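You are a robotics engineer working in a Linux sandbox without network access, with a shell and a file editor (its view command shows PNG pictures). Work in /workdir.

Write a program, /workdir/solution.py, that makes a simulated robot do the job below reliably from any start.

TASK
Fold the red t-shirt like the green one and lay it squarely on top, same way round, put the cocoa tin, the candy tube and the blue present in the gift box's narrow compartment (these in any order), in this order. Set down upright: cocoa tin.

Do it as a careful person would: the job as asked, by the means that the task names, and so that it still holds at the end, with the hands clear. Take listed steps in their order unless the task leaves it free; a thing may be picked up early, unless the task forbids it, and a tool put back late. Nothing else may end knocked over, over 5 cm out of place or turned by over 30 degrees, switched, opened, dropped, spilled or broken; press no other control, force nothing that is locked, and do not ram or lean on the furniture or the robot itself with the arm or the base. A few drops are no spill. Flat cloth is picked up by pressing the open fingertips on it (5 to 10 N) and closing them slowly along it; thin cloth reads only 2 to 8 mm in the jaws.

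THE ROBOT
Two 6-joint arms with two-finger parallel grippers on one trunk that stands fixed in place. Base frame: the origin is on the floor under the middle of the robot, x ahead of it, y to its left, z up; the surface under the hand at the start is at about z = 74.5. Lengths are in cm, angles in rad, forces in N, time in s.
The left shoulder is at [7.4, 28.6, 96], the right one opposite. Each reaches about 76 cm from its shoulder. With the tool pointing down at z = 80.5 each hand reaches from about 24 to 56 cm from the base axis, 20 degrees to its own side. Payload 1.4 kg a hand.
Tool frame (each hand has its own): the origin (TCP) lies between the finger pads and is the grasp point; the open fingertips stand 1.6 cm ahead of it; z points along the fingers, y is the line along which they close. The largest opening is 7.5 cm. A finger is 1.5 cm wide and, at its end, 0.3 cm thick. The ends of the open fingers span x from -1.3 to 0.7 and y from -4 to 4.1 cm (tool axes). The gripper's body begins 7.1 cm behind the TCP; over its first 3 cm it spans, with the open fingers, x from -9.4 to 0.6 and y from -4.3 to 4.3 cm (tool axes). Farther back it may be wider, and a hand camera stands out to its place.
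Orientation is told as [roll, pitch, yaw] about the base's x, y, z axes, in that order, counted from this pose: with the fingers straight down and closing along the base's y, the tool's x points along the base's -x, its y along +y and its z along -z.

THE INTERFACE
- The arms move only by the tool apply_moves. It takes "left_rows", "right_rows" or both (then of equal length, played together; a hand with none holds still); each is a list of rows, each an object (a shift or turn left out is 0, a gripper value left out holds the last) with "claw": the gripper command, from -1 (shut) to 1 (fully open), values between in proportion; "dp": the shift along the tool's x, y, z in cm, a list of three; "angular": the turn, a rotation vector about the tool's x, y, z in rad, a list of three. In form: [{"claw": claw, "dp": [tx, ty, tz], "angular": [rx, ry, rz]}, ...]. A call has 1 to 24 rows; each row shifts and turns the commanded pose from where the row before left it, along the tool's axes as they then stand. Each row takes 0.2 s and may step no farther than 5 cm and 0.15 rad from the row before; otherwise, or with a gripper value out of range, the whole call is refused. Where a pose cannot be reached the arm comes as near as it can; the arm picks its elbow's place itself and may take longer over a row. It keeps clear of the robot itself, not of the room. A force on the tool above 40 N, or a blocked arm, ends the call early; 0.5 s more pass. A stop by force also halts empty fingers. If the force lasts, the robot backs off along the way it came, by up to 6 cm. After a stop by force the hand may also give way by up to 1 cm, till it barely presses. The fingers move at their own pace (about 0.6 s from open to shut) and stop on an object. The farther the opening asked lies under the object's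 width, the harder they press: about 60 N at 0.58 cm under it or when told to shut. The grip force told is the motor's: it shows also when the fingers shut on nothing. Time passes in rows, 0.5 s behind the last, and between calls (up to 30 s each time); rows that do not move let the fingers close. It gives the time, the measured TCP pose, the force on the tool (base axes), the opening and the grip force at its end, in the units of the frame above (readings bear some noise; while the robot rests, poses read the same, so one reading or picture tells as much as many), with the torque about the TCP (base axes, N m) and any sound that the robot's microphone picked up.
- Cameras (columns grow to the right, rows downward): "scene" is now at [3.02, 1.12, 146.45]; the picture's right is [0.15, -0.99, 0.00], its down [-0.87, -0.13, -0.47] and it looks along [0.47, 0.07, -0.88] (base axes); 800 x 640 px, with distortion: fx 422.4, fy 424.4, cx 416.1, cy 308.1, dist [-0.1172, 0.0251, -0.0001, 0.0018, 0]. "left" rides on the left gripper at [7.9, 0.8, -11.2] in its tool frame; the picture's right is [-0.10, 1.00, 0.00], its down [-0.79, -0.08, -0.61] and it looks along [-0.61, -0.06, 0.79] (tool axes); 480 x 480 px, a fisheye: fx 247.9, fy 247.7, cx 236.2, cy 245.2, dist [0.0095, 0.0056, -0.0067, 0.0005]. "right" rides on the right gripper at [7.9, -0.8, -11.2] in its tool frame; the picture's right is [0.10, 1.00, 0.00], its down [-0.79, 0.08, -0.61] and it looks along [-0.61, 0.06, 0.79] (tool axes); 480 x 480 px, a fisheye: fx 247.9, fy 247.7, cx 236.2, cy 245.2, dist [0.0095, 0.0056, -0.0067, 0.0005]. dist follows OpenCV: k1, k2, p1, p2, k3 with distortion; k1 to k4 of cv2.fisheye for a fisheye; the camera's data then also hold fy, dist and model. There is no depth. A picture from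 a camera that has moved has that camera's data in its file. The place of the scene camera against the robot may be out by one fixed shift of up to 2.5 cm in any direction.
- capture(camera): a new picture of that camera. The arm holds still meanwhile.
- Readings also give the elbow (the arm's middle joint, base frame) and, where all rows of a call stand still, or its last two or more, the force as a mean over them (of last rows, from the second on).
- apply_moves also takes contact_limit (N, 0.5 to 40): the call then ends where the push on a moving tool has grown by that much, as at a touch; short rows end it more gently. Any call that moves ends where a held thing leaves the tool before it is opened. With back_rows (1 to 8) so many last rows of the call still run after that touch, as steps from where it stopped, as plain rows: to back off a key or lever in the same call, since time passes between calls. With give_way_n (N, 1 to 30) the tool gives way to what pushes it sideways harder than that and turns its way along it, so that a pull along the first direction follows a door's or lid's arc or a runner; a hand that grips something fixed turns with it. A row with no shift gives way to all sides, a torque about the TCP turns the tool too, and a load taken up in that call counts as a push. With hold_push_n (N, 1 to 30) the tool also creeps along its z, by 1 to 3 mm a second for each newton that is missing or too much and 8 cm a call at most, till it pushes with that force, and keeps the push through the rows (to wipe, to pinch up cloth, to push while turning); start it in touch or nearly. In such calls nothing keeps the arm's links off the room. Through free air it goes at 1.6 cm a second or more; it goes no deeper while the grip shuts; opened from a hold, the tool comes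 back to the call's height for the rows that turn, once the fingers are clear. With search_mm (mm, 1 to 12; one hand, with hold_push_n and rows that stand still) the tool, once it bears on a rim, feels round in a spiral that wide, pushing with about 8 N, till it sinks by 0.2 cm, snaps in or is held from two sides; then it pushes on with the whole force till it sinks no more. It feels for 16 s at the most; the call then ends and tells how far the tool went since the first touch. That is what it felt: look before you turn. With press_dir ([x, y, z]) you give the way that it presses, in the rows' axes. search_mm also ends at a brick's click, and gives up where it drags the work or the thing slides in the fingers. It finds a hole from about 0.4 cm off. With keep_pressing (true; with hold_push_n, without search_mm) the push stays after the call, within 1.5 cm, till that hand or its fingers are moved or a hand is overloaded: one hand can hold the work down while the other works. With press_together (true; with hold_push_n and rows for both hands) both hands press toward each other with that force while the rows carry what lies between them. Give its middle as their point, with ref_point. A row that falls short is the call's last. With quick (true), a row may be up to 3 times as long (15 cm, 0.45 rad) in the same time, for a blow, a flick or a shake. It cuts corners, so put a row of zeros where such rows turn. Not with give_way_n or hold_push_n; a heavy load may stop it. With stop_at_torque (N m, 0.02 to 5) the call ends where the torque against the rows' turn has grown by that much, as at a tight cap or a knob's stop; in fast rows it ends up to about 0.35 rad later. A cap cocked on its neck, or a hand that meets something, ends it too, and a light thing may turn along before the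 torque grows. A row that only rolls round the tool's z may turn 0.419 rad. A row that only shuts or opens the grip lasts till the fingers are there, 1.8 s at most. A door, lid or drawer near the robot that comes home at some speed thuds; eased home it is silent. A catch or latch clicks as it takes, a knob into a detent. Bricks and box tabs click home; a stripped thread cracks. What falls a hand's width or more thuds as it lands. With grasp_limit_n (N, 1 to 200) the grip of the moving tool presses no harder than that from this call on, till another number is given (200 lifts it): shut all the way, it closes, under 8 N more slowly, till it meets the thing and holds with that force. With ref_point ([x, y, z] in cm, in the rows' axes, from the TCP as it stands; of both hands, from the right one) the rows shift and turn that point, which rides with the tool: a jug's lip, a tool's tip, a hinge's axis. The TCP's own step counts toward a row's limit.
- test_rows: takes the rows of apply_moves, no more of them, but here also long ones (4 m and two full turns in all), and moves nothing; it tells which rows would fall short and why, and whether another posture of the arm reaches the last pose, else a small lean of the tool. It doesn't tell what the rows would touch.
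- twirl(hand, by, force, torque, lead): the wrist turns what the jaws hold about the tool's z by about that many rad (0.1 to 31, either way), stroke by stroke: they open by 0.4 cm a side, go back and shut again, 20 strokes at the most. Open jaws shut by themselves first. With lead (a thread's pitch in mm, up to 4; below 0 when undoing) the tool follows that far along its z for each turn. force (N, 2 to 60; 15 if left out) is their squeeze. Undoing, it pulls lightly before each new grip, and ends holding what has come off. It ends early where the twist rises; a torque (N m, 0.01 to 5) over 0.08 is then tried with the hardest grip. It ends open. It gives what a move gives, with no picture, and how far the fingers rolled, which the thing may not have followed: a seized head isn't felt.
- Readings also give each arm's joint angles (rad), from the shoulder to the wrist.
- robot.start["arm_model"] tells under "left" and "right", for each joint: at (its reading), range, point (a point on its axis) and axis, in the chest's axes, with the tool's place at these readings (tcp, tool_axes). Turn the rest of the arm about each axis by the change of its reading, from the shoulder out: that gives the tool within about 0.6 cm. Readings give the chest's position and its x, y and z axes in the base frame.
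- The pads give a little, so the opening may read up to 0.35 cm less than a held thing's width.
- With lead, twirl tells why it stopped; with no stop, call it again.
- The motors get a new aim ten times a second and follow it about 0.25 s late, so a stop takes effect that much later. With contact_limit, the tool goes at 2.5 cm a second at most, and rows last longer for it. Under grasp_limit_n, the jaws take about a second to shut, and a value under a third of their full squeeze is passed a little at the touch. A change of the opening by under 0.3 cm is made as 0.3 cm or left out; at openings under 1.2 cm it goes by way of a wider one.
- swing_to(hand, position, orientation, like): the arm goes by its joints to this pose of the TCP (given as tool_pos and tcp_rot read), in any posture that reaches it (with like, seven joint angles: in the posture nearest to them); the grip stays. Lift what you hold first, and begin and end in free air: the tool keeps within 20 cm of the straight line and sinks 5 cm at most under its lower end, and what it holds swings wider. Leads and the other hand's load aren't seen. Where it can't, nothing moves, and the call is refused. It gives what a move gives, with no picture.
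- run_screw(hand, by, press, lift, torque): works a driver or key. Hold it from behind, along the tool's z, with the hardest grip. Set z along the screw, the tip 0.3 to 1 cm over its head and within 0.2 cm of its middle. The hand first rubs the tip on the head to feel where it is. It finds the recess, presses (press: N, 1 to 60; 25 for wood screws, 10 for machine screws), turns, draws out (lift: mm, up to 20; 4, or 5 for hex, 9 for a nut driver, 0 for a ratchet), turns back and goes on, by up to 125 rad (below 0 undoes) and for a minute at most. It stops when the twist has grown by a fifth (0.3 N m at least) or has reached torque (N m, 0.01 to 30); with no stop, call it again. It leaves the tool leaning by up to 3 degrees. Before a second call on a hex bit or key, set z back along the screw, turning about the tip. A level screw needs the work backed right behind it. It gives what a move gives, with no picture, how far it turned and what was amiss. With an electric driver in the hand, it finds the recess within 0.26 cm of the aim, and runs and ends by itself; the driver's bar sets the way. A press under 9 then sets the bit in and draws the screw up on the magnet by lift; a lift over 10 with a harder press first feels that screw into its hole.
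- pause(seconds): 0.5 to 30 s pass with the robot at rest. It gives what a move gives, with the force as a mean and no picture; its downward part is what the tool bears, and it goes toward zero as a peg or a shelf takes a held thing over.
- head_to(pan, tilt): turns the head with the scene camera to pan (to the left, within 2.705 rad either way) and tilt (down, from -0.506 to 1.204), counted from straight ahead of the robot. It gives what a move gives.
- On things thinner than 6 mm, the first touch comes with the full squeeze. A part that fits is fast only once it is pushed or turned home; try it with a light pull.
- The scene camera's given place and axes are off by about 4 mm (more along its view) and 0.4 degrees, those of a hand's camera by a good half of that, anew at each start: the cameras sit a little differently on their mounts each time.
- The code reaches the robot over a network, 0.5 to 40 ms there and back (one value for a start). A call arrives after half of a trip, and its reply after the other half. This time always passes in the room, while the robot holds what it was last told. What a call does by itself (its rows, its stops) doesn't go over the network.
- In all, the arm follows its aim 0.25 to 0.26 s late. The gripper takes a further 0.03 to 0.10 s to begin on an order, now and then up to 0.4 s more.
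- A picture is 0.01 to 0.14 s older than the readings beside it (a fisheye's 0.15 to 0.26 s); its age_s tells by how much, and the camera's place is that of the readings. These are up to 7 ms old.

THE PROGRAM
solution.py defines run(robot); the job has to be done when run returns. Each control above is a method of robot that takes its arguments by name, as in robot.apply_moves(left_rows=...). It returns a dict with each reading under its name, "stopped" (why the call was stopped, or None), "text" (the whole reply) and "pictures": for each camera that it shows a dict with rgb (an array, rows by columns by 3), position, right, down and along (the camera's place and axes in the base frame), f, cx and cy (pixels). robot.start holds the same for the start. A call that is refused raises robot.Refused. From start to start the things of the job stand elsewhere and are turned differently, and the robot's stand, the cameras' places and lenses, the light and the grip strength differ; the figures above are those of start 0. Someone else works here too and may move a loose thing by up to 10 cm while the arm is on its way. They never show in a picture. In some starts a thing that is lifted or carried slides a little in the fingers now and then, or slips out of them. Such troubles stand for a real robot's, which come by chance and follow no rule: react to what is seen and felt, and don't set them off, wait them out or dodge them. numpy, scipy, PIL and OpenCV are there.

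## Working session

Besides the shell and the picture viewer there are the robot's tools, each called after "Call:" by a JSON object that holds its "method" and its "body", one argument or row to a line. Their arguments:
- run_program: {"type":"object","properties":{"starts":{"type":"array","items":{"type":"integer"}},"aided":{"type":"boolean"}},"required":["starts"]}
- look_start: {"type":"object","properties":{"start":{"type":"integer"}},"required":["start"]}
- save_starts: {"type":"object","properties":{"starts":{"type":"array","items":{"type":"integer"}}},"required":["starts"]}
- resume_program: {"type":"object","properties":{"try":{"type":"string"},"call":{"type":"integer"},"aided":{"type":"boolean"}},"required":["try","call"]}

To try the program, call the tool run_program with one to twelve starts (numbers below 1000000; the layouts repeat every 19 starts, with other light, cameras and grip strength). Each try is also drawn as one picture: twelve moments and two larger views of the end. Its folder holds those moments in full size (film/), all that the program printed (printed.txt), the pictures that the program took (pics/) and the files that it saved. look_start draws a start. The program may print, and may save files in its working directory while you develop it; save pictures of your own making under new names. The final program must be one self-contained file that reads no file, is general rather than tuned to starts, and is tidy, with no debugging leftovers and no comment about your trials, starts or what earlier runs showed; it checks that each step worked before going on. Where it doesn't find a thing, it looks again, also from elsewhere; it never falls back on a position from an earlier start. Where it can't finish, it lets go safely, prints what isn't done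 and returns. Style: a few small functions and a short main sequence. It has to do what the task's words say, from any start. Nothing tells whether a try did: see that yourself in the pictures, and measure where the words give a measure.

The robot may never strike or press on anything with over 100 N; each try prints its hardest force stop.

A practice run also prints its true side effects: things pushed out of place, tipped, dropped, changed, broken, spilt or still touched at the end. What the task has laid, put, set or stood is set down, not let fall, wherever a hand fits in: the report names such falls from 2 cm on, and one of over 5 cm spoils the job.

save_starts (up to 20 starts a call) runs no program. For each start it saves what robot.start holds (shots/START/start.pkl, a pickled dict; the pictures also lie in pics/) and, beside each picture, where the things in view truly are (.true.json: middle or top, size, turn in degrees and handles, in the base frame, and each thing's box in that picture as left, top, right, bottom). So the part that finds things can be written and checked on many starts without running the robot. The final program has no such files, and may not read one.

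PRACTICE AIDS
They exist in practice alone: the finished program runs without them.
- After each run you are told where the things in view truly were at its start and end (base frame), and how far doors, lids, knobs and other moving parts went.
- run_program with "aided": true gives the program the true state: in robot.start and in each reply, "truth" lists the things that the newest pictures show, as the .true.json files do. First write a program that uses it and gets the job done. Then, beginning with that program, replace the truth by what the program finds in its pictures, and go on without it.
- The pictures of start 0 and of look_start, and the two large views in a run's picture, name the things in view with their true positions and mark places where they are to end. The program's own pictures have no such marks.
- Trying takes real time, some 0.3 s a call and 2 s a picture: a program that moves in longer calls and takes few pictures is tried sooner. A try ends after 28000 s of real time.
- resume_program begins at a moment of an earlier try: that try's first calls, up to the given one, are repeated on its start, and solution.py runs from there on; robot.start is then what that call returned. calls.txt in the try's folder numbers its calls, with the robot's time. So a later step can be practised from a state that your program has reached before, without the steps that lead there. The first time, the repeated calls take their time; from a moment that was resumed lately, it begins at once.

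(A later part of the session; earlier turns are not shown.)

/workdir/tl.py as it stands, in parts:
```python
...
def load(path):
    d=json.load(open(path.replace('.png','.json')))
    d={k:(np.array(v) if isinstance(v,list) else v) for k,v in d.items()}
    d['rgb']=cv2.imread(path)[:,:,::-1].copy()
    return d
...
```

```bash
cd /workdir; cat p4_items.py main2.py; cat build.sh fake.py
```

```text
# ---------------------------------------------------------------- the gifts

COMPARTMENT = 13.25
STACK_TOP = 81.8
FINGER = np.array([[.7, .3, 0], [-1.3, .3, 0], [.6, .9, -3], [-4, .9, -3], [.6, 1.8, -7], [-8, 1.8, -7]])


class Gift:
    """A gift's size, its slot in the box, its colours (body, top), and how it was last seen."""

    def __init__(self, name, width, height, sides, slot, colours):
        self.name, self.width, self.height, self.slot, self.colours = name, width, height, slot, colours
        self.grip, self.opening = .77 * height, min(width + 2.6, 7.5)
        self.steady = .5 * np.arctan2(width, height)
        self.round = sides > 4
        self.radius = width / 2 / (1 if self.round else np.sqrt(.5))
        self.ring = self.radius * unit((np.arange(sides) + .5) * 2 * np.pi / sides).T
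        self.middle, self.yaw, self.lying, self.failed = None, 0., False, []

    @property
    def axis(self):
        return xyz(unit(self.yaw), 0) if self.lying else UP

    def rings(self, middle, yaw, lying):
        """The rims of its foot, of its lid's lower edge and of its top."""
        points = [xyz(p, z) for z in (-self.height / 2, self.height / 2 - .9, self.height / 2) for p in self.ring]
        return middle + Rotation.from_euler('yz', [lying * np.pi / 2, yaw]).apply(points)

    def block(self):
        """The gift as an obstacle: frame, half sizes, rounding and top."""
        if self.lying or not self.round:
            half = (self.height if self.lying else self.width) / 2, self.width / 2
            return Frame(self.middle, self.yaw), half, 0, self.middle[2] + self.width / 2
        return Frame(self.middle, 0), (0, 0), self.radius, self.middle[2] + self.height / 2


def make_gifts():
    return [Gift('cocoa tin', 4.6, 6., 16, -.7, ('brown', 'gold')),
            Gift('candy tube', 3.6, 7.5, 16, 6.1, ('stripes', 'white')),
            Gift('blue present', 4.2, 3.6, 4, -7.6, ('blue', 'blue'))]


def votes_for(view, gift):
    """Where the picture speaks for (1) or against (-1) the gift's body and its top, and where to start looking."""
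    cloth = grown(opened(view.red & ~view.brown & ~grown(view.white, 3), 9), 9)
    body, top = (getattr(view, colour) & view.free & ~cloth for colour in gift.colours)
    seeds = opened(body | top & view.gold, 2)
    size = 7 if view.lens is cv2 else 17
    body = closed(opened(body, 2), size)
    against = view.free & (view.bare | view.pale & ~top) & ~closed(seeds, 2 * size)
    return [own * 1. - (against & ~own) for own in (body, top)], grown(seeds, size)


def likeness(view, votes, rings):
    """The votes within a gift's outline in the picture, the outline's area, and the contrast across it."""
    foot, neck, top = view.pixels(rings).reshape(3, -1, 2).astype(np.float32)
    outline = cv2.convexHull(np.vstack([foot, top]))[:, 0]
    (x0, y0), (x1, y1) = np.clip([outline.min(0), outline.max(0) + 2], 0, view.free.shape[::-1]).astype(int)
    if x1 <= x0 or y1 <= y0:
        return 0, 1, 0
    parts = [(1, np.vstack([foot, neck])), (2, np.vstack([neck, top]))]
    lid, axis = rings[-len(top):].mean(0), rings[-1] - rings[len(top) - 1]
    labels = np.zeros((y1 - y0, x1 - x0), np.uint8)
    for label, points in parts if (view.eye - lid) @ axis > 0 else parts[::-1]:
        cv2.fillConvexPoly(labels, cv2.convexHull((16 * (points - [x0, y0])).astype(np.int32)), label, shift=4)
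    sides = np.roll(outline, -1, 0) - outline
    lengths = np.linalg.norm(sides, axis=1) + 1e-6
    points = outline[:, None] + sides[:, None] * np.linspace(.05, .95, 10)[:, None]
    across = (sides[:, ::-1] * [1.3, -1.3] / lengths[:, None])[:, None]
    inner, outer = (cv2.remap(view.colour, (points + s * across).astype(np.float32), None, cv2.INTER_LINEAR) for s in (-1, 1))
    contrast = np.tanh(np.linalg.norm(inner - outer, axis=2) / .45).mean(1) @ lengths / lengths.sum()
    return sum(vote[y0:y1, x0:x1][labels == k + 1].sum() for k, vote in enumerate(votes)), cv2.contourArea(outline) + 1, contrast


def fit_outline(view, votes, rings_at, first, steps, doubts):
    """The values near the first for which rings_at(values) suit the picture best: score, share of votes, values."""
    x = first = np.array(first, float)
    area = likeness(view, votes, rings_at(x))[1]

    def score(x):
        votes_in, _, contrast = likeness(view, votes, rings_at(x))
        return votes_in / area + contrast * (scale < .4) - .02 * np.sum(((x - first) / doubts) ** 2)

    for scale in (1, .5, .3, .15, .07):
        best = score(x)
        for _ in range(6):
            before = best
            for step in scale * np.vstack([steps, np.negative(steps)]):
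                if (value := score(x + step)) > best:
                    x, best = x + step, value
            if best == before:
                break
    votes_in, final, contrast = likeness(view, votes, rings_at(x))
    return best * area + (final - area) * contrast, votes_in / final, x


def find_gift(view, gift, z_doubt=.2, near=None):
    """Looks for the gift in the picture, or only near a place, and notes how it stands. Tells whether it is there."""
    votes, seeds = votes_for(view, gift)
    _, _, stats, centres = cv2.connectedComponentsWithStats(seeds.astype(np.uint8))
    fits = []
    for k in 1 + np.argsort(-stats[1:, 4])[:6]:
        spot = hit(view.eye, view.rays([centres[k]]), TABLE + 2.5)[0]
        area = (gift.width * view.K[0, 0] / np.linalg.norm(xyz(spot, TABLE + 2.5) - view.eye)) ** 2
        if not (15 < spot[0] < 85 and -58 < spot[1] < 30 and .3 < stats[k, 4] / area < 7):
            continue
        poses = [(False, 0)] + [(True, yaw) for yaw in rad([0, 90, 180, 270])] if gift.round else [(False, 0), (False, .8)]
        for lying, yaw in poses:
            z = TABLE + (gift.width if lying else gift.height) / 2
            sight = xyz(spot, z) - view.eye
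            steps = [[1, 0, 0, 0], [0, 1, 0, 0], [*1.5 * sight / np.linalg.norm(sight), 0], [0, 0, 0, .4]]
            score, share, x = fit_outline(view, votes, lambda x: gift.rings(x[:3], x[3], lying), [*spot, z, yaw],
                                          steps[:3 if gift.round and not lying else 4], [9, 9, z_doubt, 9])
            fits.append((score / area - .1 * lying, share, x[:3], x[3], lying))
    fits.sort(key=lambda fit: -fit[0])
    say('find', gift.name, *['%.2f %.2f %s %d %d;' % (a, q, b.round(1), np.degrees(c), d) for a, q, b, c, d in fits[:2]])
    if not fits or fits[0][1] < .25:
        return False
    gift.middle, gift.yaw, gift.lying = fits[0][2:]
    return True


def refind_gift(view, gift):
    """Corrects the gift's place by a hand camera's picture. Tells whether it is still about there."""
    axes = Rotation.align_vectors([gift.middle - view.eye], [UP])[0].as_matrix()
    _, share, x = fit_outline(view, votes_for(view, gift)[0], lambda x: gift.rings(gift.middle + axes @ x[:3], gift.yaw + x[3], gift.lying),
                              np.zeros(4), np.diag([1, 1, .8, .2])[:3 if gift.round and not gift.lying else 4], [2, 2, .8, .3])
    say('refind', gift.name, round(share, 2), (axes @ x[:3]).round(1), np.degrees(x[3]).round())
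    if share < .3 or np.linalg.norm(x[:3]) > 3:
        return False
    gift.middle, gift.yaw = gift.middle + axes @ x[:3], gift.yaw + x[3]
    return True


def in_hand(view, arm, gift, held):
    """The gift's rims in the tool's axes as the hand's camera shows them, for it may slide between the pads."""
    def slid(x):
        return (held - [0, 0, -1.2]) @ turned([0, x[2], 0]).T + [x[0], x[3], x[1] - 1.2]

    _, share, x = fit_outline(view, votes_for(view, gift)[0], lambda x: arm.at + slid(x) @ arm.axes.T, np.zeros(4),
                              np.vstack([np.diag([.8, .8, .15, .3]), [-.6, .8, 0, 0], [-.4, 0, .15, 0]]), [1.2, 1.2, .2, .25])
    say('in hand', round(share, 2), x.round(2))
    return slid(x) if share > .3 else held


def box_blocks(box):
    """The box's walls and the shirts in it as obstacles."""
    walls = [(17.8, 0, .3, 12.5), (8.8, 0, .3, 12.5), (-17.8, 0, .3, 12.5), (0, 12.3, 18, .3), (0, -12.3, 18, .3)]
    return ([(Frame(box(u, v), box.yaw), half, 0, RIM) for u, v, *half in walls]
            + [(Frame(box(-4.9, 0), box.yaw), (11.5, 10), 0, STACK_TOP)])


def distance(points, radii, blocks):
    """The least distance of balls from the blocks."""
    return min((beyond(np.c_[beyond(np.abs(frame.local(points)) - half) - rounding, points[:, 2] - top]) - radii).min()
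               for frame, half, rounding, top in blocks)


def clearance(rig, p, angles, gap, blocks):
    """How clear of everything (cm) the right hand is in this pose."""
    R = tool(angles)
    fingers = np.vstack([FINGER + [0, gap / 2, 0], (FINGER + [0, gap / 2, 0]) * [1, -1, 1]])
    points = np.vstack([p + fingers @ R.T, shape('right', p, R)[0][2:]])
    clear = distance(points, np.r_[np.full(len(fingers), -.5), RADII[2:]], blocks)
    platform = beyond(np.c_[points[:len(fingers), 0] - 17, points[:len(fingers), 2] - 87]).min()
    return min(clear, 2 * platform, 2 - 2 * rig.lacks({rig.R: (p, R)}, TABLE - .5).max())


def grasp_point(gift, middle, angles, axis=UP):
    """Where the fingertips are when they hold the gift."""
    return middle + (gift.grip - gift.height / 2) * axis + tool(angles) @ [.5, 0, 1.1]


def leeway(rig, p, angles, gap, blocks):
    """The least clearance on the way to that pose along the fingers."""
    return min(clearance(rig, p - back * tool(angles)[:, 2], angles, gap, blocks) for back in (0, 4, 8))


def takes(rig, gift, blocks):
    """The ways to take the gift: merit, the hand's angles, and the hand's tilt once the gift is upright."""
    outward = heading(gift.middle[:2] - BASE['right'])
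    period = np.pi if gift.lying else np.pi / 2
    yaws = rad(np.arange(-100, 101, 10)) if gift.round and not gift.lying else (gift.yaw - outward) % period - np.arange(-1, 3) * period
    return [(leeway(rig, grasp_point(gift, gift.middle, angles, gift.axis), angles, gift.opening, blocks) - .3 * abs(yaw)
             - sum(np.linalg.norm(angles - tried) < .3 for tried in gift.failed),
             angles, tilt + gift.lying * np.pi / 2 * np.cos(angles[0] - gift.yaw))
            for yaw in yaws if abs(yaw) < 2 for tilt in rad(np.arange(-55 * gift.lying, 51, 5)) for angles in [np.array([outward + yaw, tilt, 0])]]


def puts(rig, gift, blocks, spot, yaws, tilts):
    """The ways to stand the gift on the spot: merit, the hand's angles, and the spot."""
    middle = spot + gift.height / 2 * UP
    return [(leeway(rig, grasp_point(gift, middle, angles), angles, gift.width + 1.6, blocks), angles, spot)
            for yaw in yaws for tilt in tilts for angles in [np.array([yaw, tilt, 0])]]


def pairing(gift, starts, ends):
    """The best take and put that leave the gift about upright: merit, angles, angles and spot."""
    return max(((min(a, b) + .1 * max(a, b) - .5 * abs(put[1]) - .7 * abs(put[1] - tilt) / gift.steady, take, put, spot)
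                for a, take, tilt in starts for b, put, spot in ends if abs(put[1] - tilt) <= gift.steady),
               key=lambda plan: plan[0], default=(-99, None, None, None))


def plan_gift(rig, gift, blocks, box):
    """The best move of the gift into its slot or else to a place from where it can be taken there."""
    starts = takes(rig, gift, blocks)
    ends = [(merit - abs(put[0] - box.yaw) - .6 * nearer, put, spot) for nearer in (0, .9) for merit, put, spot in
            puts(rig, gift, blocks, box(COMPARTMENT - nearer, gift.slot, BOX_FLOOR), box.yaw + rad([-10, 0, 10, 20, 30]), rad(np.arange(0, 46, 5)))]
    plan = pairing(gift, starts, ends)
    best, put, _ = max(ends, key=lambda end: end[0])
    if plan[0] > min(best, 1.5) - 1.2:
        return plan
    tilt = max(starts, key=lambda start: start[0] - .5 * abs(start[2] - put[1]))[2]
    ends = []
    for spot in (np.array([x, y, TABLE]) for x in range(32, 57, 4) for y in np.arange(rig.wall + 6, 15, 3)):
        if distance(spot[None], gift.radius + 2.5, blocks) > 0 and abs(box.local(spot)[1]) > 12:
            yaws = heading(spot[:2] - BASE['right']) + rad([-30, 0, 30] if tilt >= 0 else [-90, -60, 60, 90])
            again = max(puts(rig, gift, blocks, spot, yaws if tilt >= 0 else yaws[:1] + np.pi / 2, [put[1]]), key=lambda end: end[0])
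            ends += [(min(merit, again[0]) - .01 * np.linalg.norm(spot - gift.middle), angles, spot) for merit, angles, _ in
                     puts(rig, gift, blocks, spot, [again[1][0]] if tilt >= 0 else yaws, [tilt])]
    detour = pairing(gift, starts, ends)
    return (detour[0] - 1,) + detour[1:] if detour[0] > plan[0] + .7 else plan


def carry_height(held, stops, blocks):
    """By how much the stops (point, angles) must rise for the hand and the points it holds to pass over everything."""
    poses = [(p + (q - p) * t, tool(a + (b - a) * t)) for (p, a), (q, b) in zip(stops, stops[1:]) for t in np.linspace(0, 1, 9)]
    points = np.vstack([np.vstack([p + held @ R.T, shape('right', p, R)[0]]) for p, R in poses])
    radii = np.tile(np.r_[np.zeros(len(held)), RADII], len(poses))
    return next((rise for rise in range(4, 13) if distance(points + rise * UP, radii, blocks) > 1.6), 13)


def take_gift(rig, eyes, gift, take):
    """Grips the gift where the hand's camera shows it. Gives its rims in the tool's axes."""
    R = rig.R

    def before(back):
        return grasp_point(gift, gift.middle, take, gift.axis) - back * tool(take)[:, 2]

    high = max(before(8)[2], 90)
    rig.travel({R: (xyz(R.p, max(R.p[2], high)), R.angles)}, {R: (xyz(before(8), high), take)}, {R: (before(8), take)}, gap=gift.opening)
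    for back in (4, 0):
        if not refind_gift(eyes.hand(R), gift):
            raise Trouble(f'the {gift.name} is no longer where it was')
        if gift.lying or not gift.round:
            take[0] += (gift.yaw - take[0] + np.pi / 4) % (np.pi / 2) - np.pi / 4
        rig.travel({R: (before(back) + R.p - R.at, take)}, step=1.5, floor=TABLE - 2, weights=(3, 3, 3))
        rig.settle({R: before(back)}, 1)
    rig.jaws([R], 0., grasp_limit_n=20)
    log(rig, 'grip', [R]); say('   want', before(0).round(1))
    if abs(R.width - gift.width) > .7:
        raise Trouble('missed the ' + gift.name)
    return (gift.rings(gift.middle, gift.yaw, gift.lying) - R.at) @ R.axes


def resting(gift, held, axes, spot):
    """Where the fingertips are when the gift that they hold in these axes rests on the spot."""
    rims = held @ axes.T
    return spot - xyz(rims[:2 * len(gift.ring)].mean(0), rims[:, 2].min())


def set_down(rig, eyes, gift, held, spot, box):
    """Lowers the gift on the spot, by what the hand's camera shows of it and of the box."""
    R = rig.R
    hover = R.p, R.angles
    for _ in range(3):
        view = eyes.hand(R)
        held = in_hand(view, R, gift, held)
        fix = in_compartment(box, spot) and fix_hand(R, view, view.rims(), lambda points: off_rims(box.local(points)), RIM, 1.)
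        shift, turn = fix or (np.zeros(3), np.eye(3))
        lean = np.arcsin(np.clip((turn @ R.axes @ (held[-1] - held[len(gift.ring) - 1]))[:2] @ unit(R.angles[0]) / gift.height, -1, 1))
        if abs(lean) > .7 * gift.steady:
            rig.travel({R: (R.p, R.angles + [0, lean - np.clip(lean, -.5 * gift.steady, .5 * gift.steady), 0])}, weights=(3, 3, 3))
        for height in (3.6, 1.2):
            goal = resting(gift, held, turn @ R.axes, spot) - shift + height * UP
            rig.shift({R: goal - R.at}, step=1.)
            rig.settle({R: goal})
        log(rig, 'low %d' % np.degrees(lean), [R]); say('   want', goal.round(1))
        if R.at[2] < goal[2] + .8:
            rig.shift({R: xyz([0, 0], goal[2] - 2 - R.at[2])}, step=.6)
            log(rig, 'set', [R])
            return
        rig.travel({R: hover}, step=2)
    raise Trouble(f'the {gift.name} does not go down')


def move_gift(rig, eyes, gift, plan, blocks, box):
    R = rig.R
    _, take, put, spot = plan
    say('plan', gift.name, round(plan[0], 1), np.degrees(take[:2]).round(), np.degrees(put[:2]).round(), box.local(spot).round(1))
    held = take_gift(rig, eyes, gift, take)
    stops = [(R.p, take), (resting(gift, held, tool(put), spot), put)]
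    if in_compartment(box, spot):
        beside = xyz(box.u + box.v * (np.clip(box.local(R.p)[1], -16, 16) - gift.slot), 0)
        stops.insert(1, (stops[1][0] + beside, (take + 2 * put) / 3))
    rise = carry_height(held, stops, blocks) + 1
    way = [{R: (p + rise * UP, angles)} for p, angles in stops]
    try:
        rig.travel(*way, step=2.5, weights=(1, 3, 3))
        set_down(rig, eyes, gift, held, spot, box)
    except Trouble as trouble:
        log(rig, 'TROUBLE', [R]); say(trouble)
        if R.width > gift.width - 1 and 'left the tool' not in str(trouble):
            rig.travel({R: (xyz(R.p, way[-1][R][0][2]), R.angles)}, way[0], {R: stops[0]}, step=2)
        raise
    finally:
        rig.move({R: [(None, None, gift.width + 1.8)]}, rows=3)
        rig.shift({R: -5 * R.R[:, 2] + 2 * UP}, step=2)
    gift.middle = spot + gift.height / 2 * UP


def in_compartment(box, point):
    return np.all(np.abs(box.local(point) - [COMPARTMENT, 0]) < [4.2, 12])


def pack_all(rig, eyes, box):
    gifts = make_gifts()
    rig.spare[0] = .12
    for _ in range(12):
        view = next(eyes.scenes())
        seen = [gift for gift in gifts if find_gift(view, gift)]
        loose = [gift for gift in seen if not in_compartment(box, gift.middle) or gift.lying and gift is gifts[0]]
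        if not loose:
            break
        blocks = {gift: box_blocks(box) + [other.block() for other in seen if other is not gift] for gift in loose}
        plans = {gift: plan_gift(rig, gift, blocks[gift], box) for gift in loose}
        gift = max(loose, key=lambda gift: plans[gift][0])
        try:
            move_gift(rig, eyes, gift, plans[gift], blocks[gift], box)
        except Trouble as trouble:
            log(rig, 'TROUBLE', [rig.R]); say(trouble); snap(rig, 'right')
            gift.failed.append(plans[gift][1])
            rig.jaws([rig.R], gift.opening)


def run(robot):
    rig = Rig(robot)
    eyes = Eyes(rig)
    say('true', *[(t['name'], t['centre'], t['yaw']) for t in robot.start.get('truth', []) if t['name'][:3] in ('coc', 'can', 'blu')])
    try:
        shirt, box, pile = survey(rig, eyes)
        pack_all(rig, eyes, box)
        eyes.scene()
    except Trouble as e:
        log(rig, 'TROUBLE'); say(e); snap(rig, 'scene', 'right')
#!/bin/sh
cd /workdir; cat p0_head.py p1_arm.py p2_see.py p3_cloth.py p4_items.py dev.py ${1:-main1.py} > solution.py
# dry run of solution.py against an ideal robot with truth in place of vision; reports the worst lack of clearance
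import sys,pickle,json,glob,os,numpy as np
exec(open('/workdir/solution.py').read())
class Fake:
    class Refused(Exception): pass
    def __init__(s,n):
        s.start=pickle.load(open(f'/workdir/shots/{n}/start.pkl','rb'))
        s.start['truth']=json.load(open(f'/workdir/shots/{n}/pics/000_scene.true.json'))['things']
        s.r=dict(s.start); s.rig=Rig(s); s.worst=[]
    def apply_moves(s,**k):
        n=max(len(k.get(x+'_rows',[])) for x in ('left','right')); w=(0,)
        for i in range(n):
          for side in ('left','right'):
            for row in k.get(side+'_rows',[])[i:i+1]:
                R=Rotation.from_euler('xyz',s.r[side+'_tcp_rot']).as_matrix()@DOWN
                assert np.linalg.norm(row['dp'])<=5 and np.linalg.norm(row['angular'])<=.15,row
                s.r[side+'_tool_pos']=np.array(s.r[side+'_tool_pos'])+R@row['dp']
                s.r[side+'_tcp_rot']=Rotation.from_matrix(R@turned(row['angular'])@DOWN).as_euler('xyz')
                s.r[side+'_width']=max((row['claw']+1)*3.75,s.__dict__.get('held',.6))
          s.rig.read(s.r); l=s.rig.lacks({a:(a.at,a.axes) for a in s.rig.arms},70)
          if l.max()>w[0]: w=(round(l.max(),1),(['plate','reach','plat','foot','floor','wall']*2+['arms']*30)[l.argmax()]+'LR '[min(l.argmax()//6,2)],'row',i,s.rig.L.at.round(),s.rig.R.at.round())
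        if w[0]>1.1:
            f=sys._getframe()
            while f.f_code.co_name in ('apply_moves','send','move','travel','settle','jaws'): f=f.f_back
            s.worst.append(f'{f.f_code.co_name}:{f.f_lineno} '+' '.join(map(str,w)))
        s.r['t']+=.5+.2*n
        return dict(s.r)
    def capture(s,camera): return dict(s.start)
    def __getattr__(s,n): return lambda **k: dict(s.r)
def survey(eyes,view):
    r=f.start; eyes.rig.wall=f.rig.wall=min(truth(r,k)['centre'][1] for k in ('coc','can','blu'))-7
    return true_frame(r,'flat gift')
def find_pile(view): return true_frame(f.start,'flat gift'),true_frame(f.start,'folded green')
place=lambda *a:shirt_frame(f.start)
largest=lambda *a:None
Eyes.offset=lambda *a,**k: np.zeros(2)
Eyes.error=lambda *a,**k: np.zeros(3)
def find_upper(view,g,z=0):
    P=np.array([(21.5,-8),(44,-8),(44,16),(21.5,16)]); t=np.linspace(0,1,40)[:,None]
    return g,g.world(np.vstack([a+(b-a)*t for a,b in zip(P,np.roll(P,-1,0))]))
def find_gift(view,gift,z=0):
    if gift.middle is None: t=truth(f.start,gift.name); gift.middle,gift.yaw=np.array(t['centre']),rad(t['yaw'])
    f.held=gift.width; return True
_mg=move_gift
def move_gift(rig,eyes,gift,plan,*a):
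    _mg(rig,eyes,gift,plan,*a); gift.yaw=plan[2][0]; gift.lying=False
class V:
    red=wood=None
    def rims(s): pass
    def outline(s,*a): pass
Eyes.hand=lambda *a: V()
def scenes(s):
    s.rig.park(); yield V()
Eyes.scenes=scenes
def refind_gift(v,g): f.held=g.width; return True
in_hand=lambda v,a,g,h:h
fix_hand=lambda *a:None
find_box=lambda v,b:b
_pa=pack_all
def pack_all(*a): _pa(*a); f.held=.3
os.chdir('/tmp')
for n in sys.argv[1:]:
    f=Fake(int(n)); run(f); print(n,'t=%.0f'%f.r['t'],*f.worst,sep='\n   ',flush=True)
```

```bash
cd /workdir; ls runs | tail -12; for d in runs/023*; do echo == $d; ls $d/pics | grep scene | grep png | tr '\n' ' '; echo; grep -E "TRUE|drag|near|widths|TROUBLE|LAPSE|true|expect|aim|upper" $d/log.txt | cut -c1-220; done
```

```text
022_start1
022_start10
022_start12
022_start14
022_start16
022_start3
023_start1
023_start10
023_start12
023_start14
023_start16
023_start3
== runs/023_start1
000_scene.png 005_scene.png 007_scene.png 039_scene.png 060_scene.png 
true (25.5 37.9 -6°) (46.2 -17.4 -2°) (41.3 -17.3 -2°)
   widths [0.26, 0.22]
aim (8.7 26.0 0°)
upper (11.2 21.3 10°)
TRUE  corners [[35.3, 23.7], [25.3, 18.8], [25.1, -21.3], [35.0, -26.3]] own [[42.5, -16.6], [43.2, 10.8], [35.3, 23.7], [35.0, -26.3]] neck [44.  -1.4] top 77.3
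   widths [0.18]
drag 9.0
expect (11.3 16.3 7°)
TRUE  corners [[35.3, 23.6], [25.2, 19.0], [22.0, -9.1], [44.0, -9.6]] own [[41.9, -8.4], [42.9, 10.5], [35.3, 23.6], [34.0, 4.2]] neck [43.5 -1.8] top 78.2
near 22.1 edge v -8.7..-8.9
TROUBLE t=73 l [22.1 49.4 97.6] d[-0.1  0.6  0.4] a[51. -1. -1.] F[-0. -1. -1.] w 2.48 | r [ 29.2 -30.9 111. ] d[-0.2 -0.1  0. ] a[-1. 32. -0.] F[-0.  0. -1.] w 2.04
== runs/023_start10
000_scene.png 005_scene.png 007_scene.png 040_scene.png 061_scene.png 
true (21.9 31.1 -2°) (35.0 -10.1 1°) (30.1 -10.2 0°)
   widths [0.22, 0.18]
aim (8.7 30.8 0°)
upper (9.4 29.7 1°)
TRUE  corners [[34.6, 24.9], [25.0, 19.2], [24.8, -19.7], [34.7, -24.9]] own [[41.2, -17.4], [41.4, 14.5], [34.6, 24.9], [34.7, -24.9]] neck [43.9  0. ] top 77.5
   widths [0.22]
drag 9.0
expect (8.0 23.8 -1°)
TRUE  corners [[34.9, 25.1], [24.9, 20.3], [21.3, -5.2], [44.2, -6.8]] own [[41.5, -5.0], [44.0, 13.8], [34.9, 25.1], [33.2, 8.5]] neck [42.1 -0.6] top 78.9
near 20.8 edge v -5.7..-7.5
TROUBLE t=75 l [22.3 49.8 97.3] d[-0.3  0.2  0.7] a[49. -1. -1.] F[-0. -0. -2.] w 2.49 | r [ 29.3 -31.2 110.8] d[-0.3  0.2  0.2] a[-1. 32. -0.] F[ 0.  0. -2.] w 2.02
== runs/023_start12
000_scene.png 005_scene.png 007_scene.png 041_scene.png 064_scene.png 
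true (34.5 35.9 -4°) (53.2 -18.1 11°) (48.4 -19.1 11°)
   widths [0.19, 0.21]
aim (11.6 26.0 0°)
upper (13.5 25.0 3°)
TRUE  corners [[44.3, 14.5], [24.1, 20.1], [23.8, -20.3], [34.0, -25.0]] own [[42.4, -16.0], [44.3, 14.5], [34.2, 24.7], [34.0, -25.0]] neck [42.2 -0.2] top 76.8
   widths [0.21]
drag 7.7
expect (15.9 15.0 7°)
TRUE  corners [[44.5, 14.6], [23.9, 20.1], [21.8, -9.5], [43.7, -7.9]] own [[40.9, -0.7], [44.5, 14.6], [34.0, 24.9], [32.3, 4.0]] neck [42.3 -0.4] top 78.0
near 22.2 edge v -9.5..-9.0
TROUBLE t=76 l [22.1 49.9 97.5] d[-0.1  0.1  0.5] a[50. -1. -1.] F[-1.  0. -1.] w 2.52 | r [ 29.3 -30.8 110.7] d[-0.3 -0.2  0.3] a[-0. 32.  0.] F[-0.  1.  0.] w 1.99
== runs/023_start14
000_scene.png 005_scene.png 007_scene.png 039_scene.png 062_scene.png 
true (31.0 33.5 -3°) (54.9 -12.1 7°) (50.0 -12.7 6°)
   widths [0.22, 0.22]
aim (8.7 29.7 0°)
upper (10.2 27.8 4°)
TRUE  corners [[33.9, 24.4], [24.0, 19.4], [23.8, -20.5], [33.7, -25.6]] own [[41.5, -16.2], [40.8, 14.2], [33.9, 24.4], [33.7, -25.6]] neck [42.6 -0.8] top 77.3
   widths [0.22]
drag 9.0
expect (11.4 17.6 6°)
TRUE  corners [[34.0, 24.4], [23.9, 19.8], [21.5, -8.5], [41.9, -8.2]] own [[42.0, -3.4], [40.7, 14.0], [34.0, 24.4], [32.0, 4.7]] neck [42.1 -1.1] top 78.2
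near 22.0 edge v -8.3..-8.4
TROUBLE t=78 l [22.1 49.7 97.4] d[-0.1  0.3  0.6] a[50. -0. -1.] F[ 0. -1. -2.] w 2.50 | r [ 29.2 -31.1 111. ] d[-0.2  0.1  0. ] a[-1. 32. -0.] F[-0. -0. -0.] w 1.98
== runs/023_start16
000_scene.png 005_scene.png 007_scene.png 041_scene.png 064_scene.png 
true (30.6 18.8 6°) (52.7 -21.4 -14°) (47.9 -20.2 -14°)
   widths [0.2, 0.23]
aim (8.7 21.8 0°)
upper (9.6 20.9 2°)
TRUE  corners [[34.4, 25.6], [24.3, 20.8], [24.1, -19.6], [34.1, -24.6]] own [[40.0, -16.5], [41.7, 15.1], [34.4, 25.6], [34.1, -24.6]] neck [42.9  0.6] top 77.1
   widths [0.2]
drag 3.7
expect (10.3 16.0 5°)
TRUE  corners [[34.4, 25.6], [24.3, 20.8], [22.3, -8.1], [42.2, -7.9]] own [[40.3, -0.1], [41.6, 15.0], [34.4, 25.6], [32.9, 5.9]] neck [42.7  0.2] top 77.9
near 22.6 edge v -8.8..-8.5
TROUBLE t=71 l [22.1 49.6 97.5] d[-0.1  0.4  0.5] a[51. -0. -1.] F[-2. -1. -2.] w 2.48 | r [ 29.3 -30.6 110.7] d[-0.3 -0.4  0.3] a[ 1. 32.  0.] F[ 0.  0. -1.] w 2.01
== runs/023_start3
000_scene.png 005_scene.png 007_scene.png 039_scene.png 060_scene.png 
true (31.9 33.8 7°) (46.3 -9.2 -1°) (41.4 -9.1 -1°)
   widths [0.22, 0.25]
aim (8.7 32.5 0°)
upper (9.9 30.4 2°)
TRUE  corners [[34.4, 24.3], [24.5, 19.4], [24.4, -20.3], [44.2, -16.5]] own [[44.2, -16.3], [42.4, 12.8], [34.4, 24.3], [34.3, -25.5]] neck [43.3 -0.5] top 76.8
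   widths [0.22]
drag 8.7
expect (9.7 22.5 1°)
TRUE  corners [[45.8, 13.3], [24.4, 19.6], [22.3, -7.8], [44.8, -8.0]] own [[43.2, -3.4], [45.8, 13.3], [34.5, 24.4], [33.3, 6.6]] neck [42.7 -0.9] top 78.4
near 22.6 edge v -7.4..-7.9
TROUBLE t=78 l [22.1 49.8 97.2] d[-0.1  0.2  0.8] a[49. -1. -1.] F[-0. -0. -2.] w 2.52 | r [ 29.1 -31.1 110.7] d[-0.1  0.1  0.3] a[-1. 32.  0.] F[ 0.  0. -2.] w 1.94
```

```bash
cd /workdir; cat ort.py; F=""; for s in 1 3 10 12 14 16; do a=$(ls runs/023_start$s/pics/*scene.png | sed -n 4p); F="$F $a"; done; for s in 1 3 10 12 14 16; do a=$(ls runs/023_start$s/pics/*scene.png | sed -n 5p); F="$F $a"; done; python ort.py v/f4.png 6 6 25 62 -8 60 75.5 $F
```

```text
import sys
from tl import *
# ort.py out cols scale x0 x1 y0 y1 z files
out,cols,s=sys.argv[1],int(sys.argv[2]),float(sys.argv[3]); x0,x1,y0,y1,z=map(float,sys.argv[4:9])
ims=[]
for f in sys.argv[9:]:
    im=ortho(load(f),z,(x0,x1),(y0,y1),s)
    im=np.clip(255*(im/255.)**0.7*1.1,0,255).astype(np.uint8)
    cv2.putText(im,f.split('/')[-3][:3]+'_'+f.split('/')[-3][9:]+'/'+f.split('/')[-1][:-4],(20,im.shape[0]-6),0,0.5,(255,255,255),1); ims.append(im)
rows=[np.hstack(ims[i:i+cols]) for i in range(0,len(ims),cols)]
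w=max(r.shape[1] for r in rows)
cv2.imwrite(out,np.vstack([np.pad(r,((0,0),(0,w-r.shape[1]),(0,0))) for r in rows]))
```

View /workdir/v/f4.png

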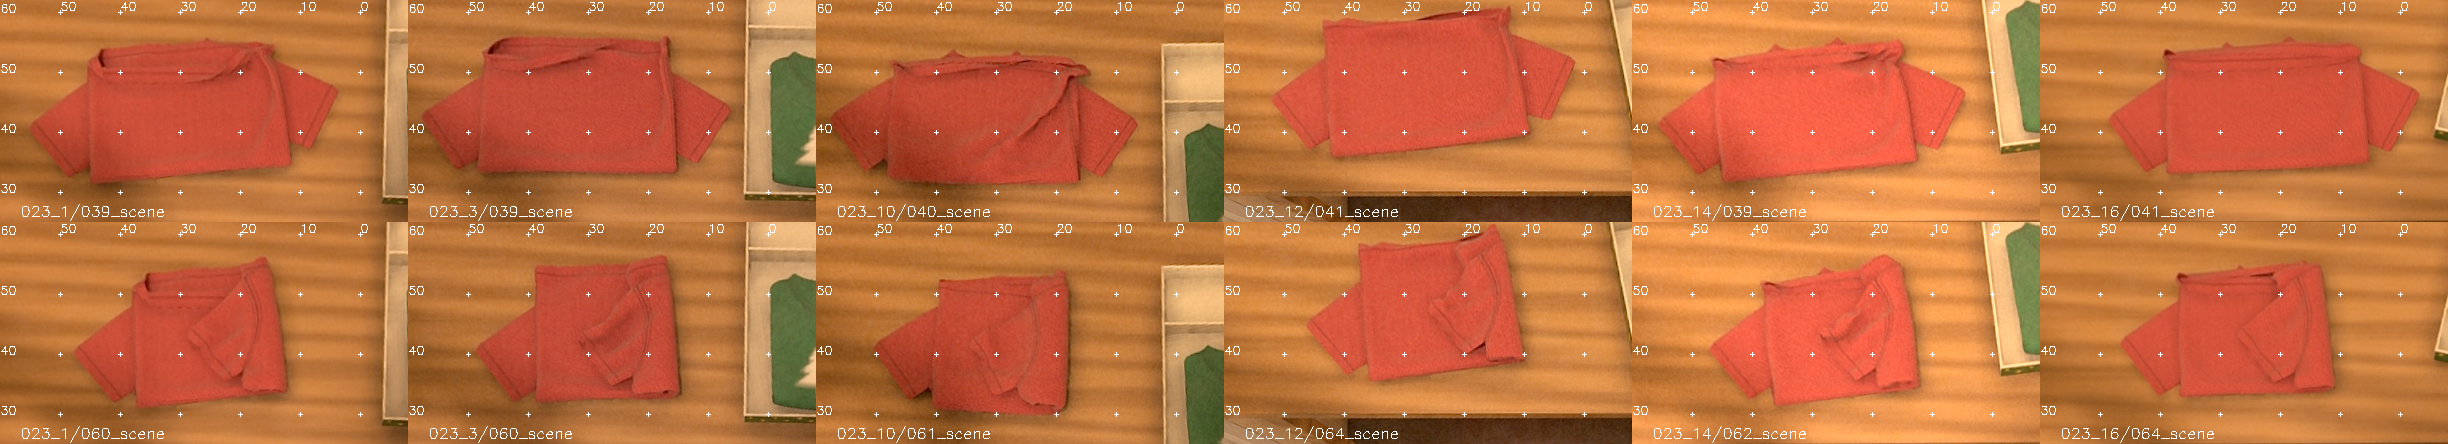

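```bash
cd /workdir; for d in runs/022*; do echo == $d; grep -E "TRUE (END|LAID)|near|TROUBLE" $d/log.txt | sed -e 's/own.*neck/neck/' | cut -c1-150;  grep widths $d/log.txt | tail -2 | tr '\n' ' '; echo; done; python - <<'E'
import json
t=json.load(open('/workdir/shots/0/pics/000_scene.true.json'))
for x in t['things']:
    if 'shirt' in x['name']: print(x)
print([k for k in t])
E
```

```text
== runs/022_start1
near 21.8 edge v -9.2..-9.5
TRUE LAID corners [[9.2, 6.8], [-10.4, 7.6], [-6.2, -11.5], [11.1, -11.4]] neck [ 9.5 -0.8] top 82.2
TRUE END corners [[8.0, 9.2], [-12.1, 7.9], [-7.6, -9.9], [10.8, -10.2]] neck [9.  0.3] top 81.2
TRUE END corners [[7.3, 10.8], [-10.9, 10.0], [-6.1, -10.2], [11.1, -10.0]] neck [9.6 0.3] top 81.0
TRUE END corners [[7.7, 11.1], [-10.5, 9.7], [-4.8, -10.6], [12.2, -9.8]] neck [10.6  1. ] top 80.7
   widths [0.44]    widths [0.85] 
== runs/022_start10
near 20.3 edge v -6.7..-8.4
TROUBLE t=123 l [ 35.8 -16.7  91.5] d[0. 0. 0.] a[ -0.  -3. -35.] F[-1.  2. -1.] w 0.44 | r [ 18.7 -19.7  92.2] d[0. 0. 0.] a[ 2. 19. -1.] F[ 4. -2. -
   widths [0.46]    widths [0.48] 
== runs/022_start12
near 22.3 edge v -10.4..-9.6
TRUE LAID corners [[4.2, 6.5], [-11.6, 8.9], [-14.1, -8.8], [3.8, -12.0]] neck [ 4.4 -2.3] top 82.3
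TRUE END corners [[5.4, 7.3], [-11.9, 9.5], [-13.3, -8.9], [4.5, -11.8]] neck [ 5.2 -2.1] top 81.8
TRUE END corners [[5.8, 8.0], [-11.2, 11.5], [-13.2, -8.9], [4.8, -11.7]] neck [ 5.6 -2. ] top 81.6
TRUE END corners [[6.2, 8.2], [-11.0, 11.3], [-12.8, -9.3], [5.4, -11.6]] neck [ 6.2 -1.8] top 81.1
   widths [0.63]    widths [0.78] 
== runs/022_start14
near 22.1 edge v -9.9..-9.8
TRUE LAID corners [[3.9, 8.0], [-11.8, 8.6], [-13.5, -9.6], [7.2, -11.8]] neck [ 6.2 -1.3] top 82.0
TRUE END corners [[5.4, 10.4], [-11.6, 9.8], [-12.5, -9.4], [8.3, -10.9]] neck [ 7.4 -0.4] top 81.3
TRUE END corners [[5.8, 10.6], [-11.4, 11.1], [-12.3, -9.3], [8.5, -10.8]] neck [ 7.7 -0.2] top 80.3
TRUE END corners [[5.8, 10.6], [-11.2, 10.9], [-11.9, -9.5], [9.0, -10.7]] neck [ 8.1 -0.2] top 80.3
   widths [0.38]    widths [0.83] 
== runs/022_start16
near 22.2 edge v -9.5..-9.0
TRUE LAID corners [[-11.2, 9.2], [-12.0, -9.6], [8.2, -11.4], [7.9, 8.8]] neck [7.9 0.1] top 81.8
TRUE END corners [[-10.8, 9.3], [-11.3, -10.1], [9.0, -11.6], [8.7, 9.8]] neck [ 8.6 -0.1] top 81.3
TRUE END corners [[-9.8, 11.3], [-11.1, -9.9], [9.0, -11.6], [9.8, 9.2]] neck [ 8.7 -0.2] top 80.0
TRUE END corners [[-9.5, 11.1], [-10.4, -9.9], [9.6, -11.3], [10.1, 9.4]] neck [ 9.4 -0. ] top 80.0
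   widths [0.46]    widths [0.49] 
== runs/022_start3
near 22.1 edge v -9.5..-9.6
TRUE LAID corners [[-9.9, 8.4], [-13.7, -8.8], [8.7, -11.8], [7.5, 7.6]] neck [ 7.4 -3.1] top 81.9
TRUE END corners [[-10.1, 8.8], [-13.5, -8.6], [9.0, -11.3], [8.1, 7.5]] neck [ 7.6 -2.7] top 81.7
TRUE END corners [[-10.1, 9.9], [-13.4, -8.3], [9.2, -11.1], [6.3, 9.3]] neck [ 7.7 -2.4] top 80.6
TRUE END corners [[-9.7, 9.8], [-12.4, -8.7], [10.0, -10.8], [6.7, 9.5]] neck [ 8.3 -2.2] top 80.6
   widths [0.4]    widths [0.5] 
{'name': 'red t-shirt', 'centre': [45.0, 32.1, 74.7], 'corners': [[56.9, 57.1, 74.8], [22.1, 49.1, 74.7], [21.6, 15.8, 74.7], [56.1, 6.7, 74.8]], 'top_z': 75.4, 'own_corners': [[21.6, 15.8, 74.7], [22.1, 49.1, 74.7], [56.9, 57.1, 74.8], [56.1, 6.7, 74.8]], 'lies_open': 1.0, 'neck': [65.3, 31.8, 74.7], 'box': [191, 214, 387, 401]}
{'name': 'folded green t-shirt', 'centre': [42.9, -13.9, 75.9], 'size': [18.9, 22.9, 2.1], 'yaw': -89.0, 'tilt': 0, 'foot_top_z': [74.9, 77.0], 'box': [482, 258, 579, 370]}
['time_s', 'things']
```

```bash
cd /workdir; cat fin.py; python fin.py v/fin.png 3 14 79.5 runs/022_start1 runs/022_start3 runs/022_start12 runs/022_start14 runs/022_start16
```

```text
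# fin.py out cols scale z files : scene pictures seen from above round the true green shirt (camera calibrated on the box), with its true outline
# a run folder in place of a file means its last scene picture
import sys,re,pickle,json,glob,os
from tl import *
say=lambda *a:None
exec(open('p0_head.py').read()); exec(open('p2_see.py').read())
out,cols,s,z=sys.argv[1],int(sys.argv[2]),float(sys.argv[3]),float(sys.argv[4]); ims=[]; cal={}
for f in sys.argv[5:]:
    if os.path.isdir(f): f=sorted(glob.glob(f+'/pics/*scene.png'))[-1]
    d=f.split('/pics')[0]; n=int(d.split('start')[1])%19
    T={t['name']:t for t in json.load(open(f'shots/{n}/pics/000_scene.true.json'))['things']}
    G,B=(Frame(T[k]['centre'],rad(T[k]['yaw']+90)) for k in ('folded green t-shirt','flat gift box'))
    if d not in cal:
        v=View(load(sorted(glob.glob(d+'/pics/*scene.png'))[1])); rays=v.rims()
        rays=thinned(rays[np.abs(off_rims(B.local(hit(v.eye,rays,RIM))))<2.5],400)
        cal[d]=robust_fit(lambda x:off_rims(B.local(hit(v.eye+x,rays,RIM))),[0,0,-1],[2,2,2])[0]
    c=load(f); c['position']=c['position']+cal[d]
    U,V=np.meshgrid(np.arange(16,-16,-1/s),np.arange(15,-15,-1/s),indexing='ij')
    P=G.world(np.stack([U,V],-1)); uv=project(c,np.dstack([P,U*0+z])).astype(np.float32)
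    im=cv2.remap(c['rgb'],uv[...,0],uv[...,1],cv2.INTER_CUBIC)[:,:,::-1]; im=np.ascontiguousarray(np.clip(255*(im/255.)**.7*1.1,0,255).astype('uint8'))
    cv2.rectangle(im,(int((15-9.45)*s),int((16-11.45)*s)),(int((15+9.45)*s),int((16+11.45)*s)),(255,255,0),1)
    cv2.putText(im,d[5:8]+'_'+d[14:]+'/'+f.split('/')[-1][:3],(3,12),0,0.45,(255,255,255),1); ims.append(im)
rows=[np.hstack(ims[i:i+cols]) for i in range(0,len(ims),cols)]; w=max(r.shape[1] for r in rows)
cv2.imwrite(out,np.vstack([np.pad(r,((0,0),(0,w-r.shape[1]),(0,0))) for r in rows]))
```

View /workdir/v/fin.png

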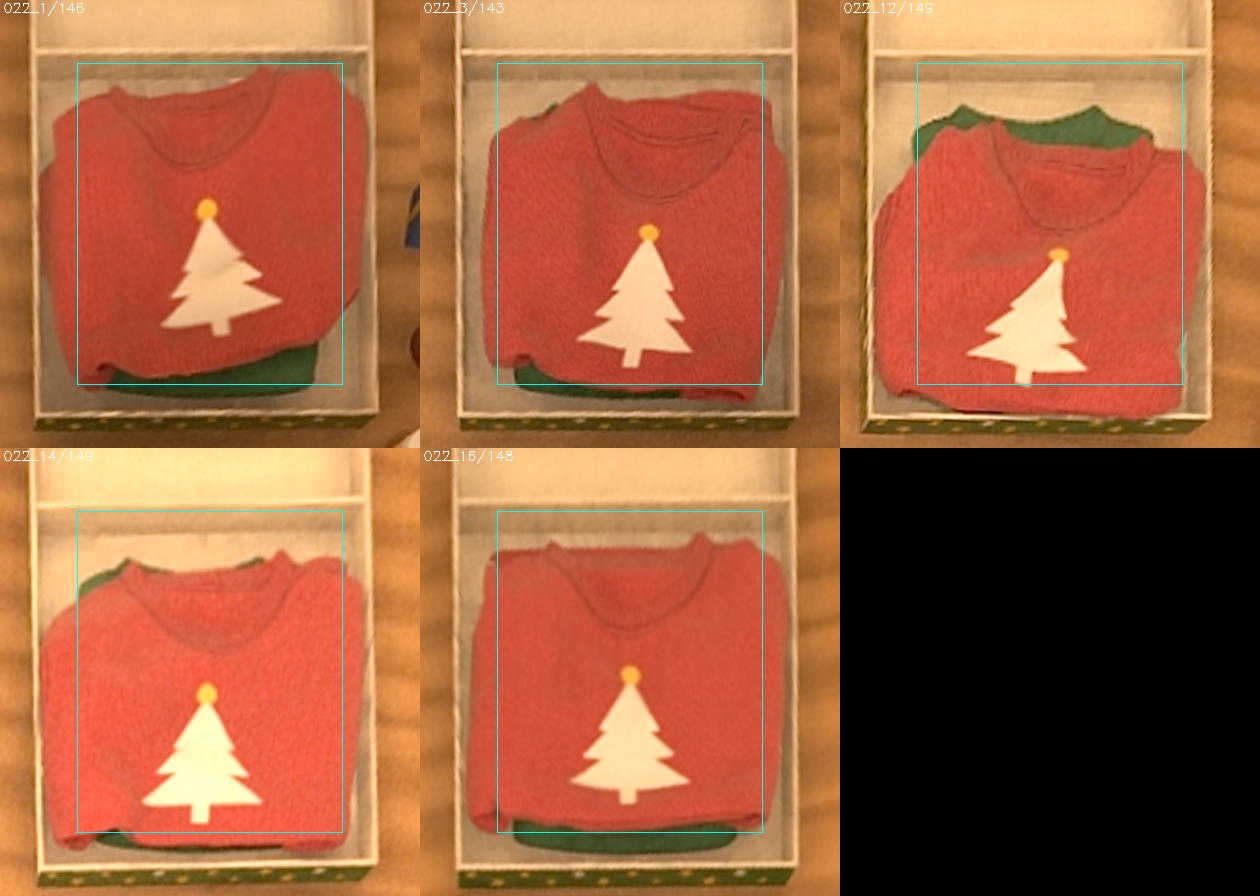

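```bash
cd /workdir; for s in 1 3 12 14 16; do ls runs/022_start$s/pics/ | grep png | tr '\n' ' '; echo; grep -E "^hang|^laid" runs/022_start$s/log.txt | cut -c1-200; done; cat mont.py; cat tl.py | head -50
```

```text
000_left.png 000_right.png 000_scene.png 005_scene.png 007_scene.png 012_left.png 014_right.png 027_left.png 029_right.png 042_scene.png 046_left.png 063_scene.png 067_left.png 070_left.png 084_right.png 087_right.png 101_right.png 108_left.png 109_right.png 116_scene.png 131_scene.png 146_scene.png 
hang    t=117 l [ 46.1 -14.5 110.8] d[ 0.7 -0.6  0.1] a[  3.   6. -66.] F[-4.  3. -2.] w 0.41 | r [ 32.9 -14.2 111.3] d[-0.7 -0.3 -0. ] a[ 9. 26.  9.] F[1. 2. 2.] w 0.85
laid    t=128 l [ 46.9 -10.6  79.7] d[ 0.2  0.5 -1.5] a[ -5.   0. -44.] F[-2.  0.  2.] w 0.41 | r [ 32.3 -10.   80.1] d[ 0.2  0.5 -0.2] a[ 15.  26. -14.] F[ 0. -3.  0.] w 0.81
000_left.png 000_right.png 000_scene.png 005_scene.png 007_scene.png 012_left.png 014_right.png 025_left.png 027_right.png 040_scene.png 043_left.png 060_scene.png 064_left.png 067_left.png 080_right.png 083_right.png 097_right.png 105_left.png 106_right.png 113_scene.png 128_scene.png 143_scene.png 
hang    t=116 l [ 46.7  -7.6 111. ] d[ 0.9 -0.4  0.1] a[  4.   5. -61.] F[-5.  2. -3.] w 0.40 | r [ 33.1  -5.8 111.5] d[-0.5 -0.5  0. ] a[10. 26. 13.] F[2. 1. 2.] w 0.47
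laid    t=128 l [47.4 -3.3 79.7] d[ 1.   0.5 -1.5] a[ -5.  -3. -40.] F[-4.  1.  2.] w 0.40 | r [33.  -1.4 80.2] d[-0.6  0.1 -0.7] a[ 14.  27. -14.] F[ 0. -3.  1.] w 0.43
000_left.png 000_right.png 000_scene.png 005_scene.png 007_scene.png 012_left.png 014_right.png 026_left.png 028_right.png 041_scene.png 045_left.png 064_scene.png 068_left.png 071_left.png 085_right.png 088_right.png 103_right.png 111_left.png 112_right.png 119_scene.png 134_scene.png 149_scene.png 
hang    t=121 l [ 50.2 -18.2 111.4] d[ 0.6 -0.  -0. ] a[ 14.   6. -71.] F[-2.  2. -1.] w 0.50 | r [ 39.9 -18.  111.3] d[-0.7 -0.2  0.8] a[20. 29.  5.] F[2. 2. 0.] w 0.76
laid    t=133 l [ 49.9 -13.6  79.9] d[-0.1  0.9 -1.9] a[ -1.   5. -49.] F[ 2. -1.  2.] w 0.48 | r [ 38.1 -12.7  79.9] d[ 0.6  0.2 -0.1] a[27. 34. -9.] F[-2. -2. -0.] w 0.76
000_left.png 000_right.png 000_scene.png 005_scene.png 007_scene.png 012_left.png 014_right.png 027_left.png 029_right.png 042_scene.png 046_left.png 065_scene.png 069_left.png 072_left.png 086_right.png 089_right.png 103_right.png 111_left.png 112_right.png 119_scene.png 134_scene.png 149_scene.png 
hang    t=119 l [ 51.8 -11.1 111.4] d[ 0.7 -0.5 -0. ] a[ 12.   6. -68.] F[-6.  2. -3.] w 0.35 | r [ 41.2  -9.3 110.8] d[-0.1 -0.7  1.2] a[18. 29.  6.] F[-0.  0. -2.] w 0.42
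laid    t=131 l [52.  -6.7 79.9] d[-0.5  0.2 -2.3] a[-15.  14. -43.] F[2. 0. 1.] w 0.32 | r [40.4 -5.1 80.2] d[-0.1  0.2 -0.7] a[ 23.  37. -15.] F[-2. -2.  1.] w 0.42
000_left.png 000_right.png 000_scene.png 005_scene.png 007_scene.png 012_left.png 014_right.png 027_left.png 029_right.png 042_scene.png 046_left.png 066_scene.png 070_left.png 073_left.png 086_right.png 089_right.png 102_right.png 110_left.png 111_right.png 118_scene.png 133_scene.png 148_scene.png 
hang    t=116 l [ 52.3 -18.2 110.5] d[ 0.5 -0.5  0.4] a[  2.  13. -81.] F[-5.  3. -2.] w 0.40 | r [ 40.3 -15.9 110.2] d[-0.4 -0.4  0.7] a[-3. 27.  6.] F[ 1.  1. -1.] w 0.49
laid    t=128 l [ 53.7 -14.6  79.9] d[ 0.5  0.4 -1.1] a[-28.  34. -42.] F[-7.  3.  2.] w 0.40 | r [ 41.  -11.8  79.6] d[-0.1 -0.5 -0.7] a[  5.  36. -16.] F[ 1. -0.  2.] w 0.46
import sys,cv2,numpy as np,glob
# mont.py out cols size files...
out,cols,h=sys.argv[1],int(sys.argv[2]),int(sys.argv[3])
ims=[]
for f in sys.argv[4:]:
    im=cv2.imread(f); im=cv2.resize(im,(int(im.shape[1]*h/im.shape[0]),h),interpolation=cv2.INTER_AREA)
    cv2.putText(im,f.split('/')[-1][:-4],(3,14),0,0.5,(255,255,255),1); ims.append(im)
rows=[np.hstack(ims[i:i+cols]) for i in range(0,len(ims),cols)]
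w=max(r.shape[1] for r in rows)
cv2.imwrite(out,np.vstack([np.pad(r,((0,0),(0,w-r.shape[1]),(0,0))) for r in rows]))
import numpy as np, cv2, json
def load(path):
    d=json.load(open(path.replace('.png','.json')))
    d={k:(np.array(v) if isinstance(v,list) else v) for k,v in d.items()}
    d['rgb']=cv2.imread(path)[:,:,::-1].copy()
    return d
def project(c,P):
    P=np.asarray(P,float); d=P-c['position']
    x,y,z=d@c['right'],d@c['down'],d@c['along']
    k=c['dist']
    if c['model']=='fisheye':
        r=np.hypot(x,y)+1e-9; t=np.arctan2(r,z); t2=t*t
        s=t*(1+t2*(k[0]+t2*(k[1]+t2*(k[2]+t2*k[3]))))/r
        u,v=x*s,y*s
    else:
        x,y=x/z,y/z; r2=x*x+y*y; s=1+r2*(k[0]+r2*(k[1]+r2*k[4]))
        u=x*s+2*k[2]*x*y+k[3]*(r2+2*x*x); v=y*s+k[2]*(r2+2*y*y)+2*k[3]*x*y
    return np.stack([u*c['f']+c['cx'],v*c['fy']+c['cy']],-1)
def ortho(c,z=74.7,xr=(10,90),yr=(-55,75),s=8,grid=True):
    X,Y=np.meshgrid(np.arange(xr[1],xr[0],-1/s),np.arange(yr[1],yr[0],-1/s),indexing='ij')
    uv=project(c,np.stack([X,Y,X*0+z],-1)).astype(np.float32)
    im=cv2.remap(c['rgb'],uv[...,0],uv[...,1],cv2.INTER_CUBIC)[:,:,::-1].copy()
    if grid:
        for x in range(int(np.ceil(xr[0]/10)*10),int(xr[1]),10):
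            cv2.putText(im,str(x),(0,int((xr[1]-x)*s)),0,0.4,(255,255,255),1)
            for y in range(int(np.ceil(yr[0]/10)*10),int(yr[1]),10):
                cv2.drawMarker(im,(int((yr[1]-y)*s),int((xr[1]-x)*s)),(255,255,255),cv2.MARKER_CROSS,5)
        for y in range(int(np.ceil(yr[0]/10)*10),int(yr[1]),10):
            cv2.putText(im,str(y),(int((yr[1]-y)*s),10),0,0.4,(255,255,255),1)
    return im
```

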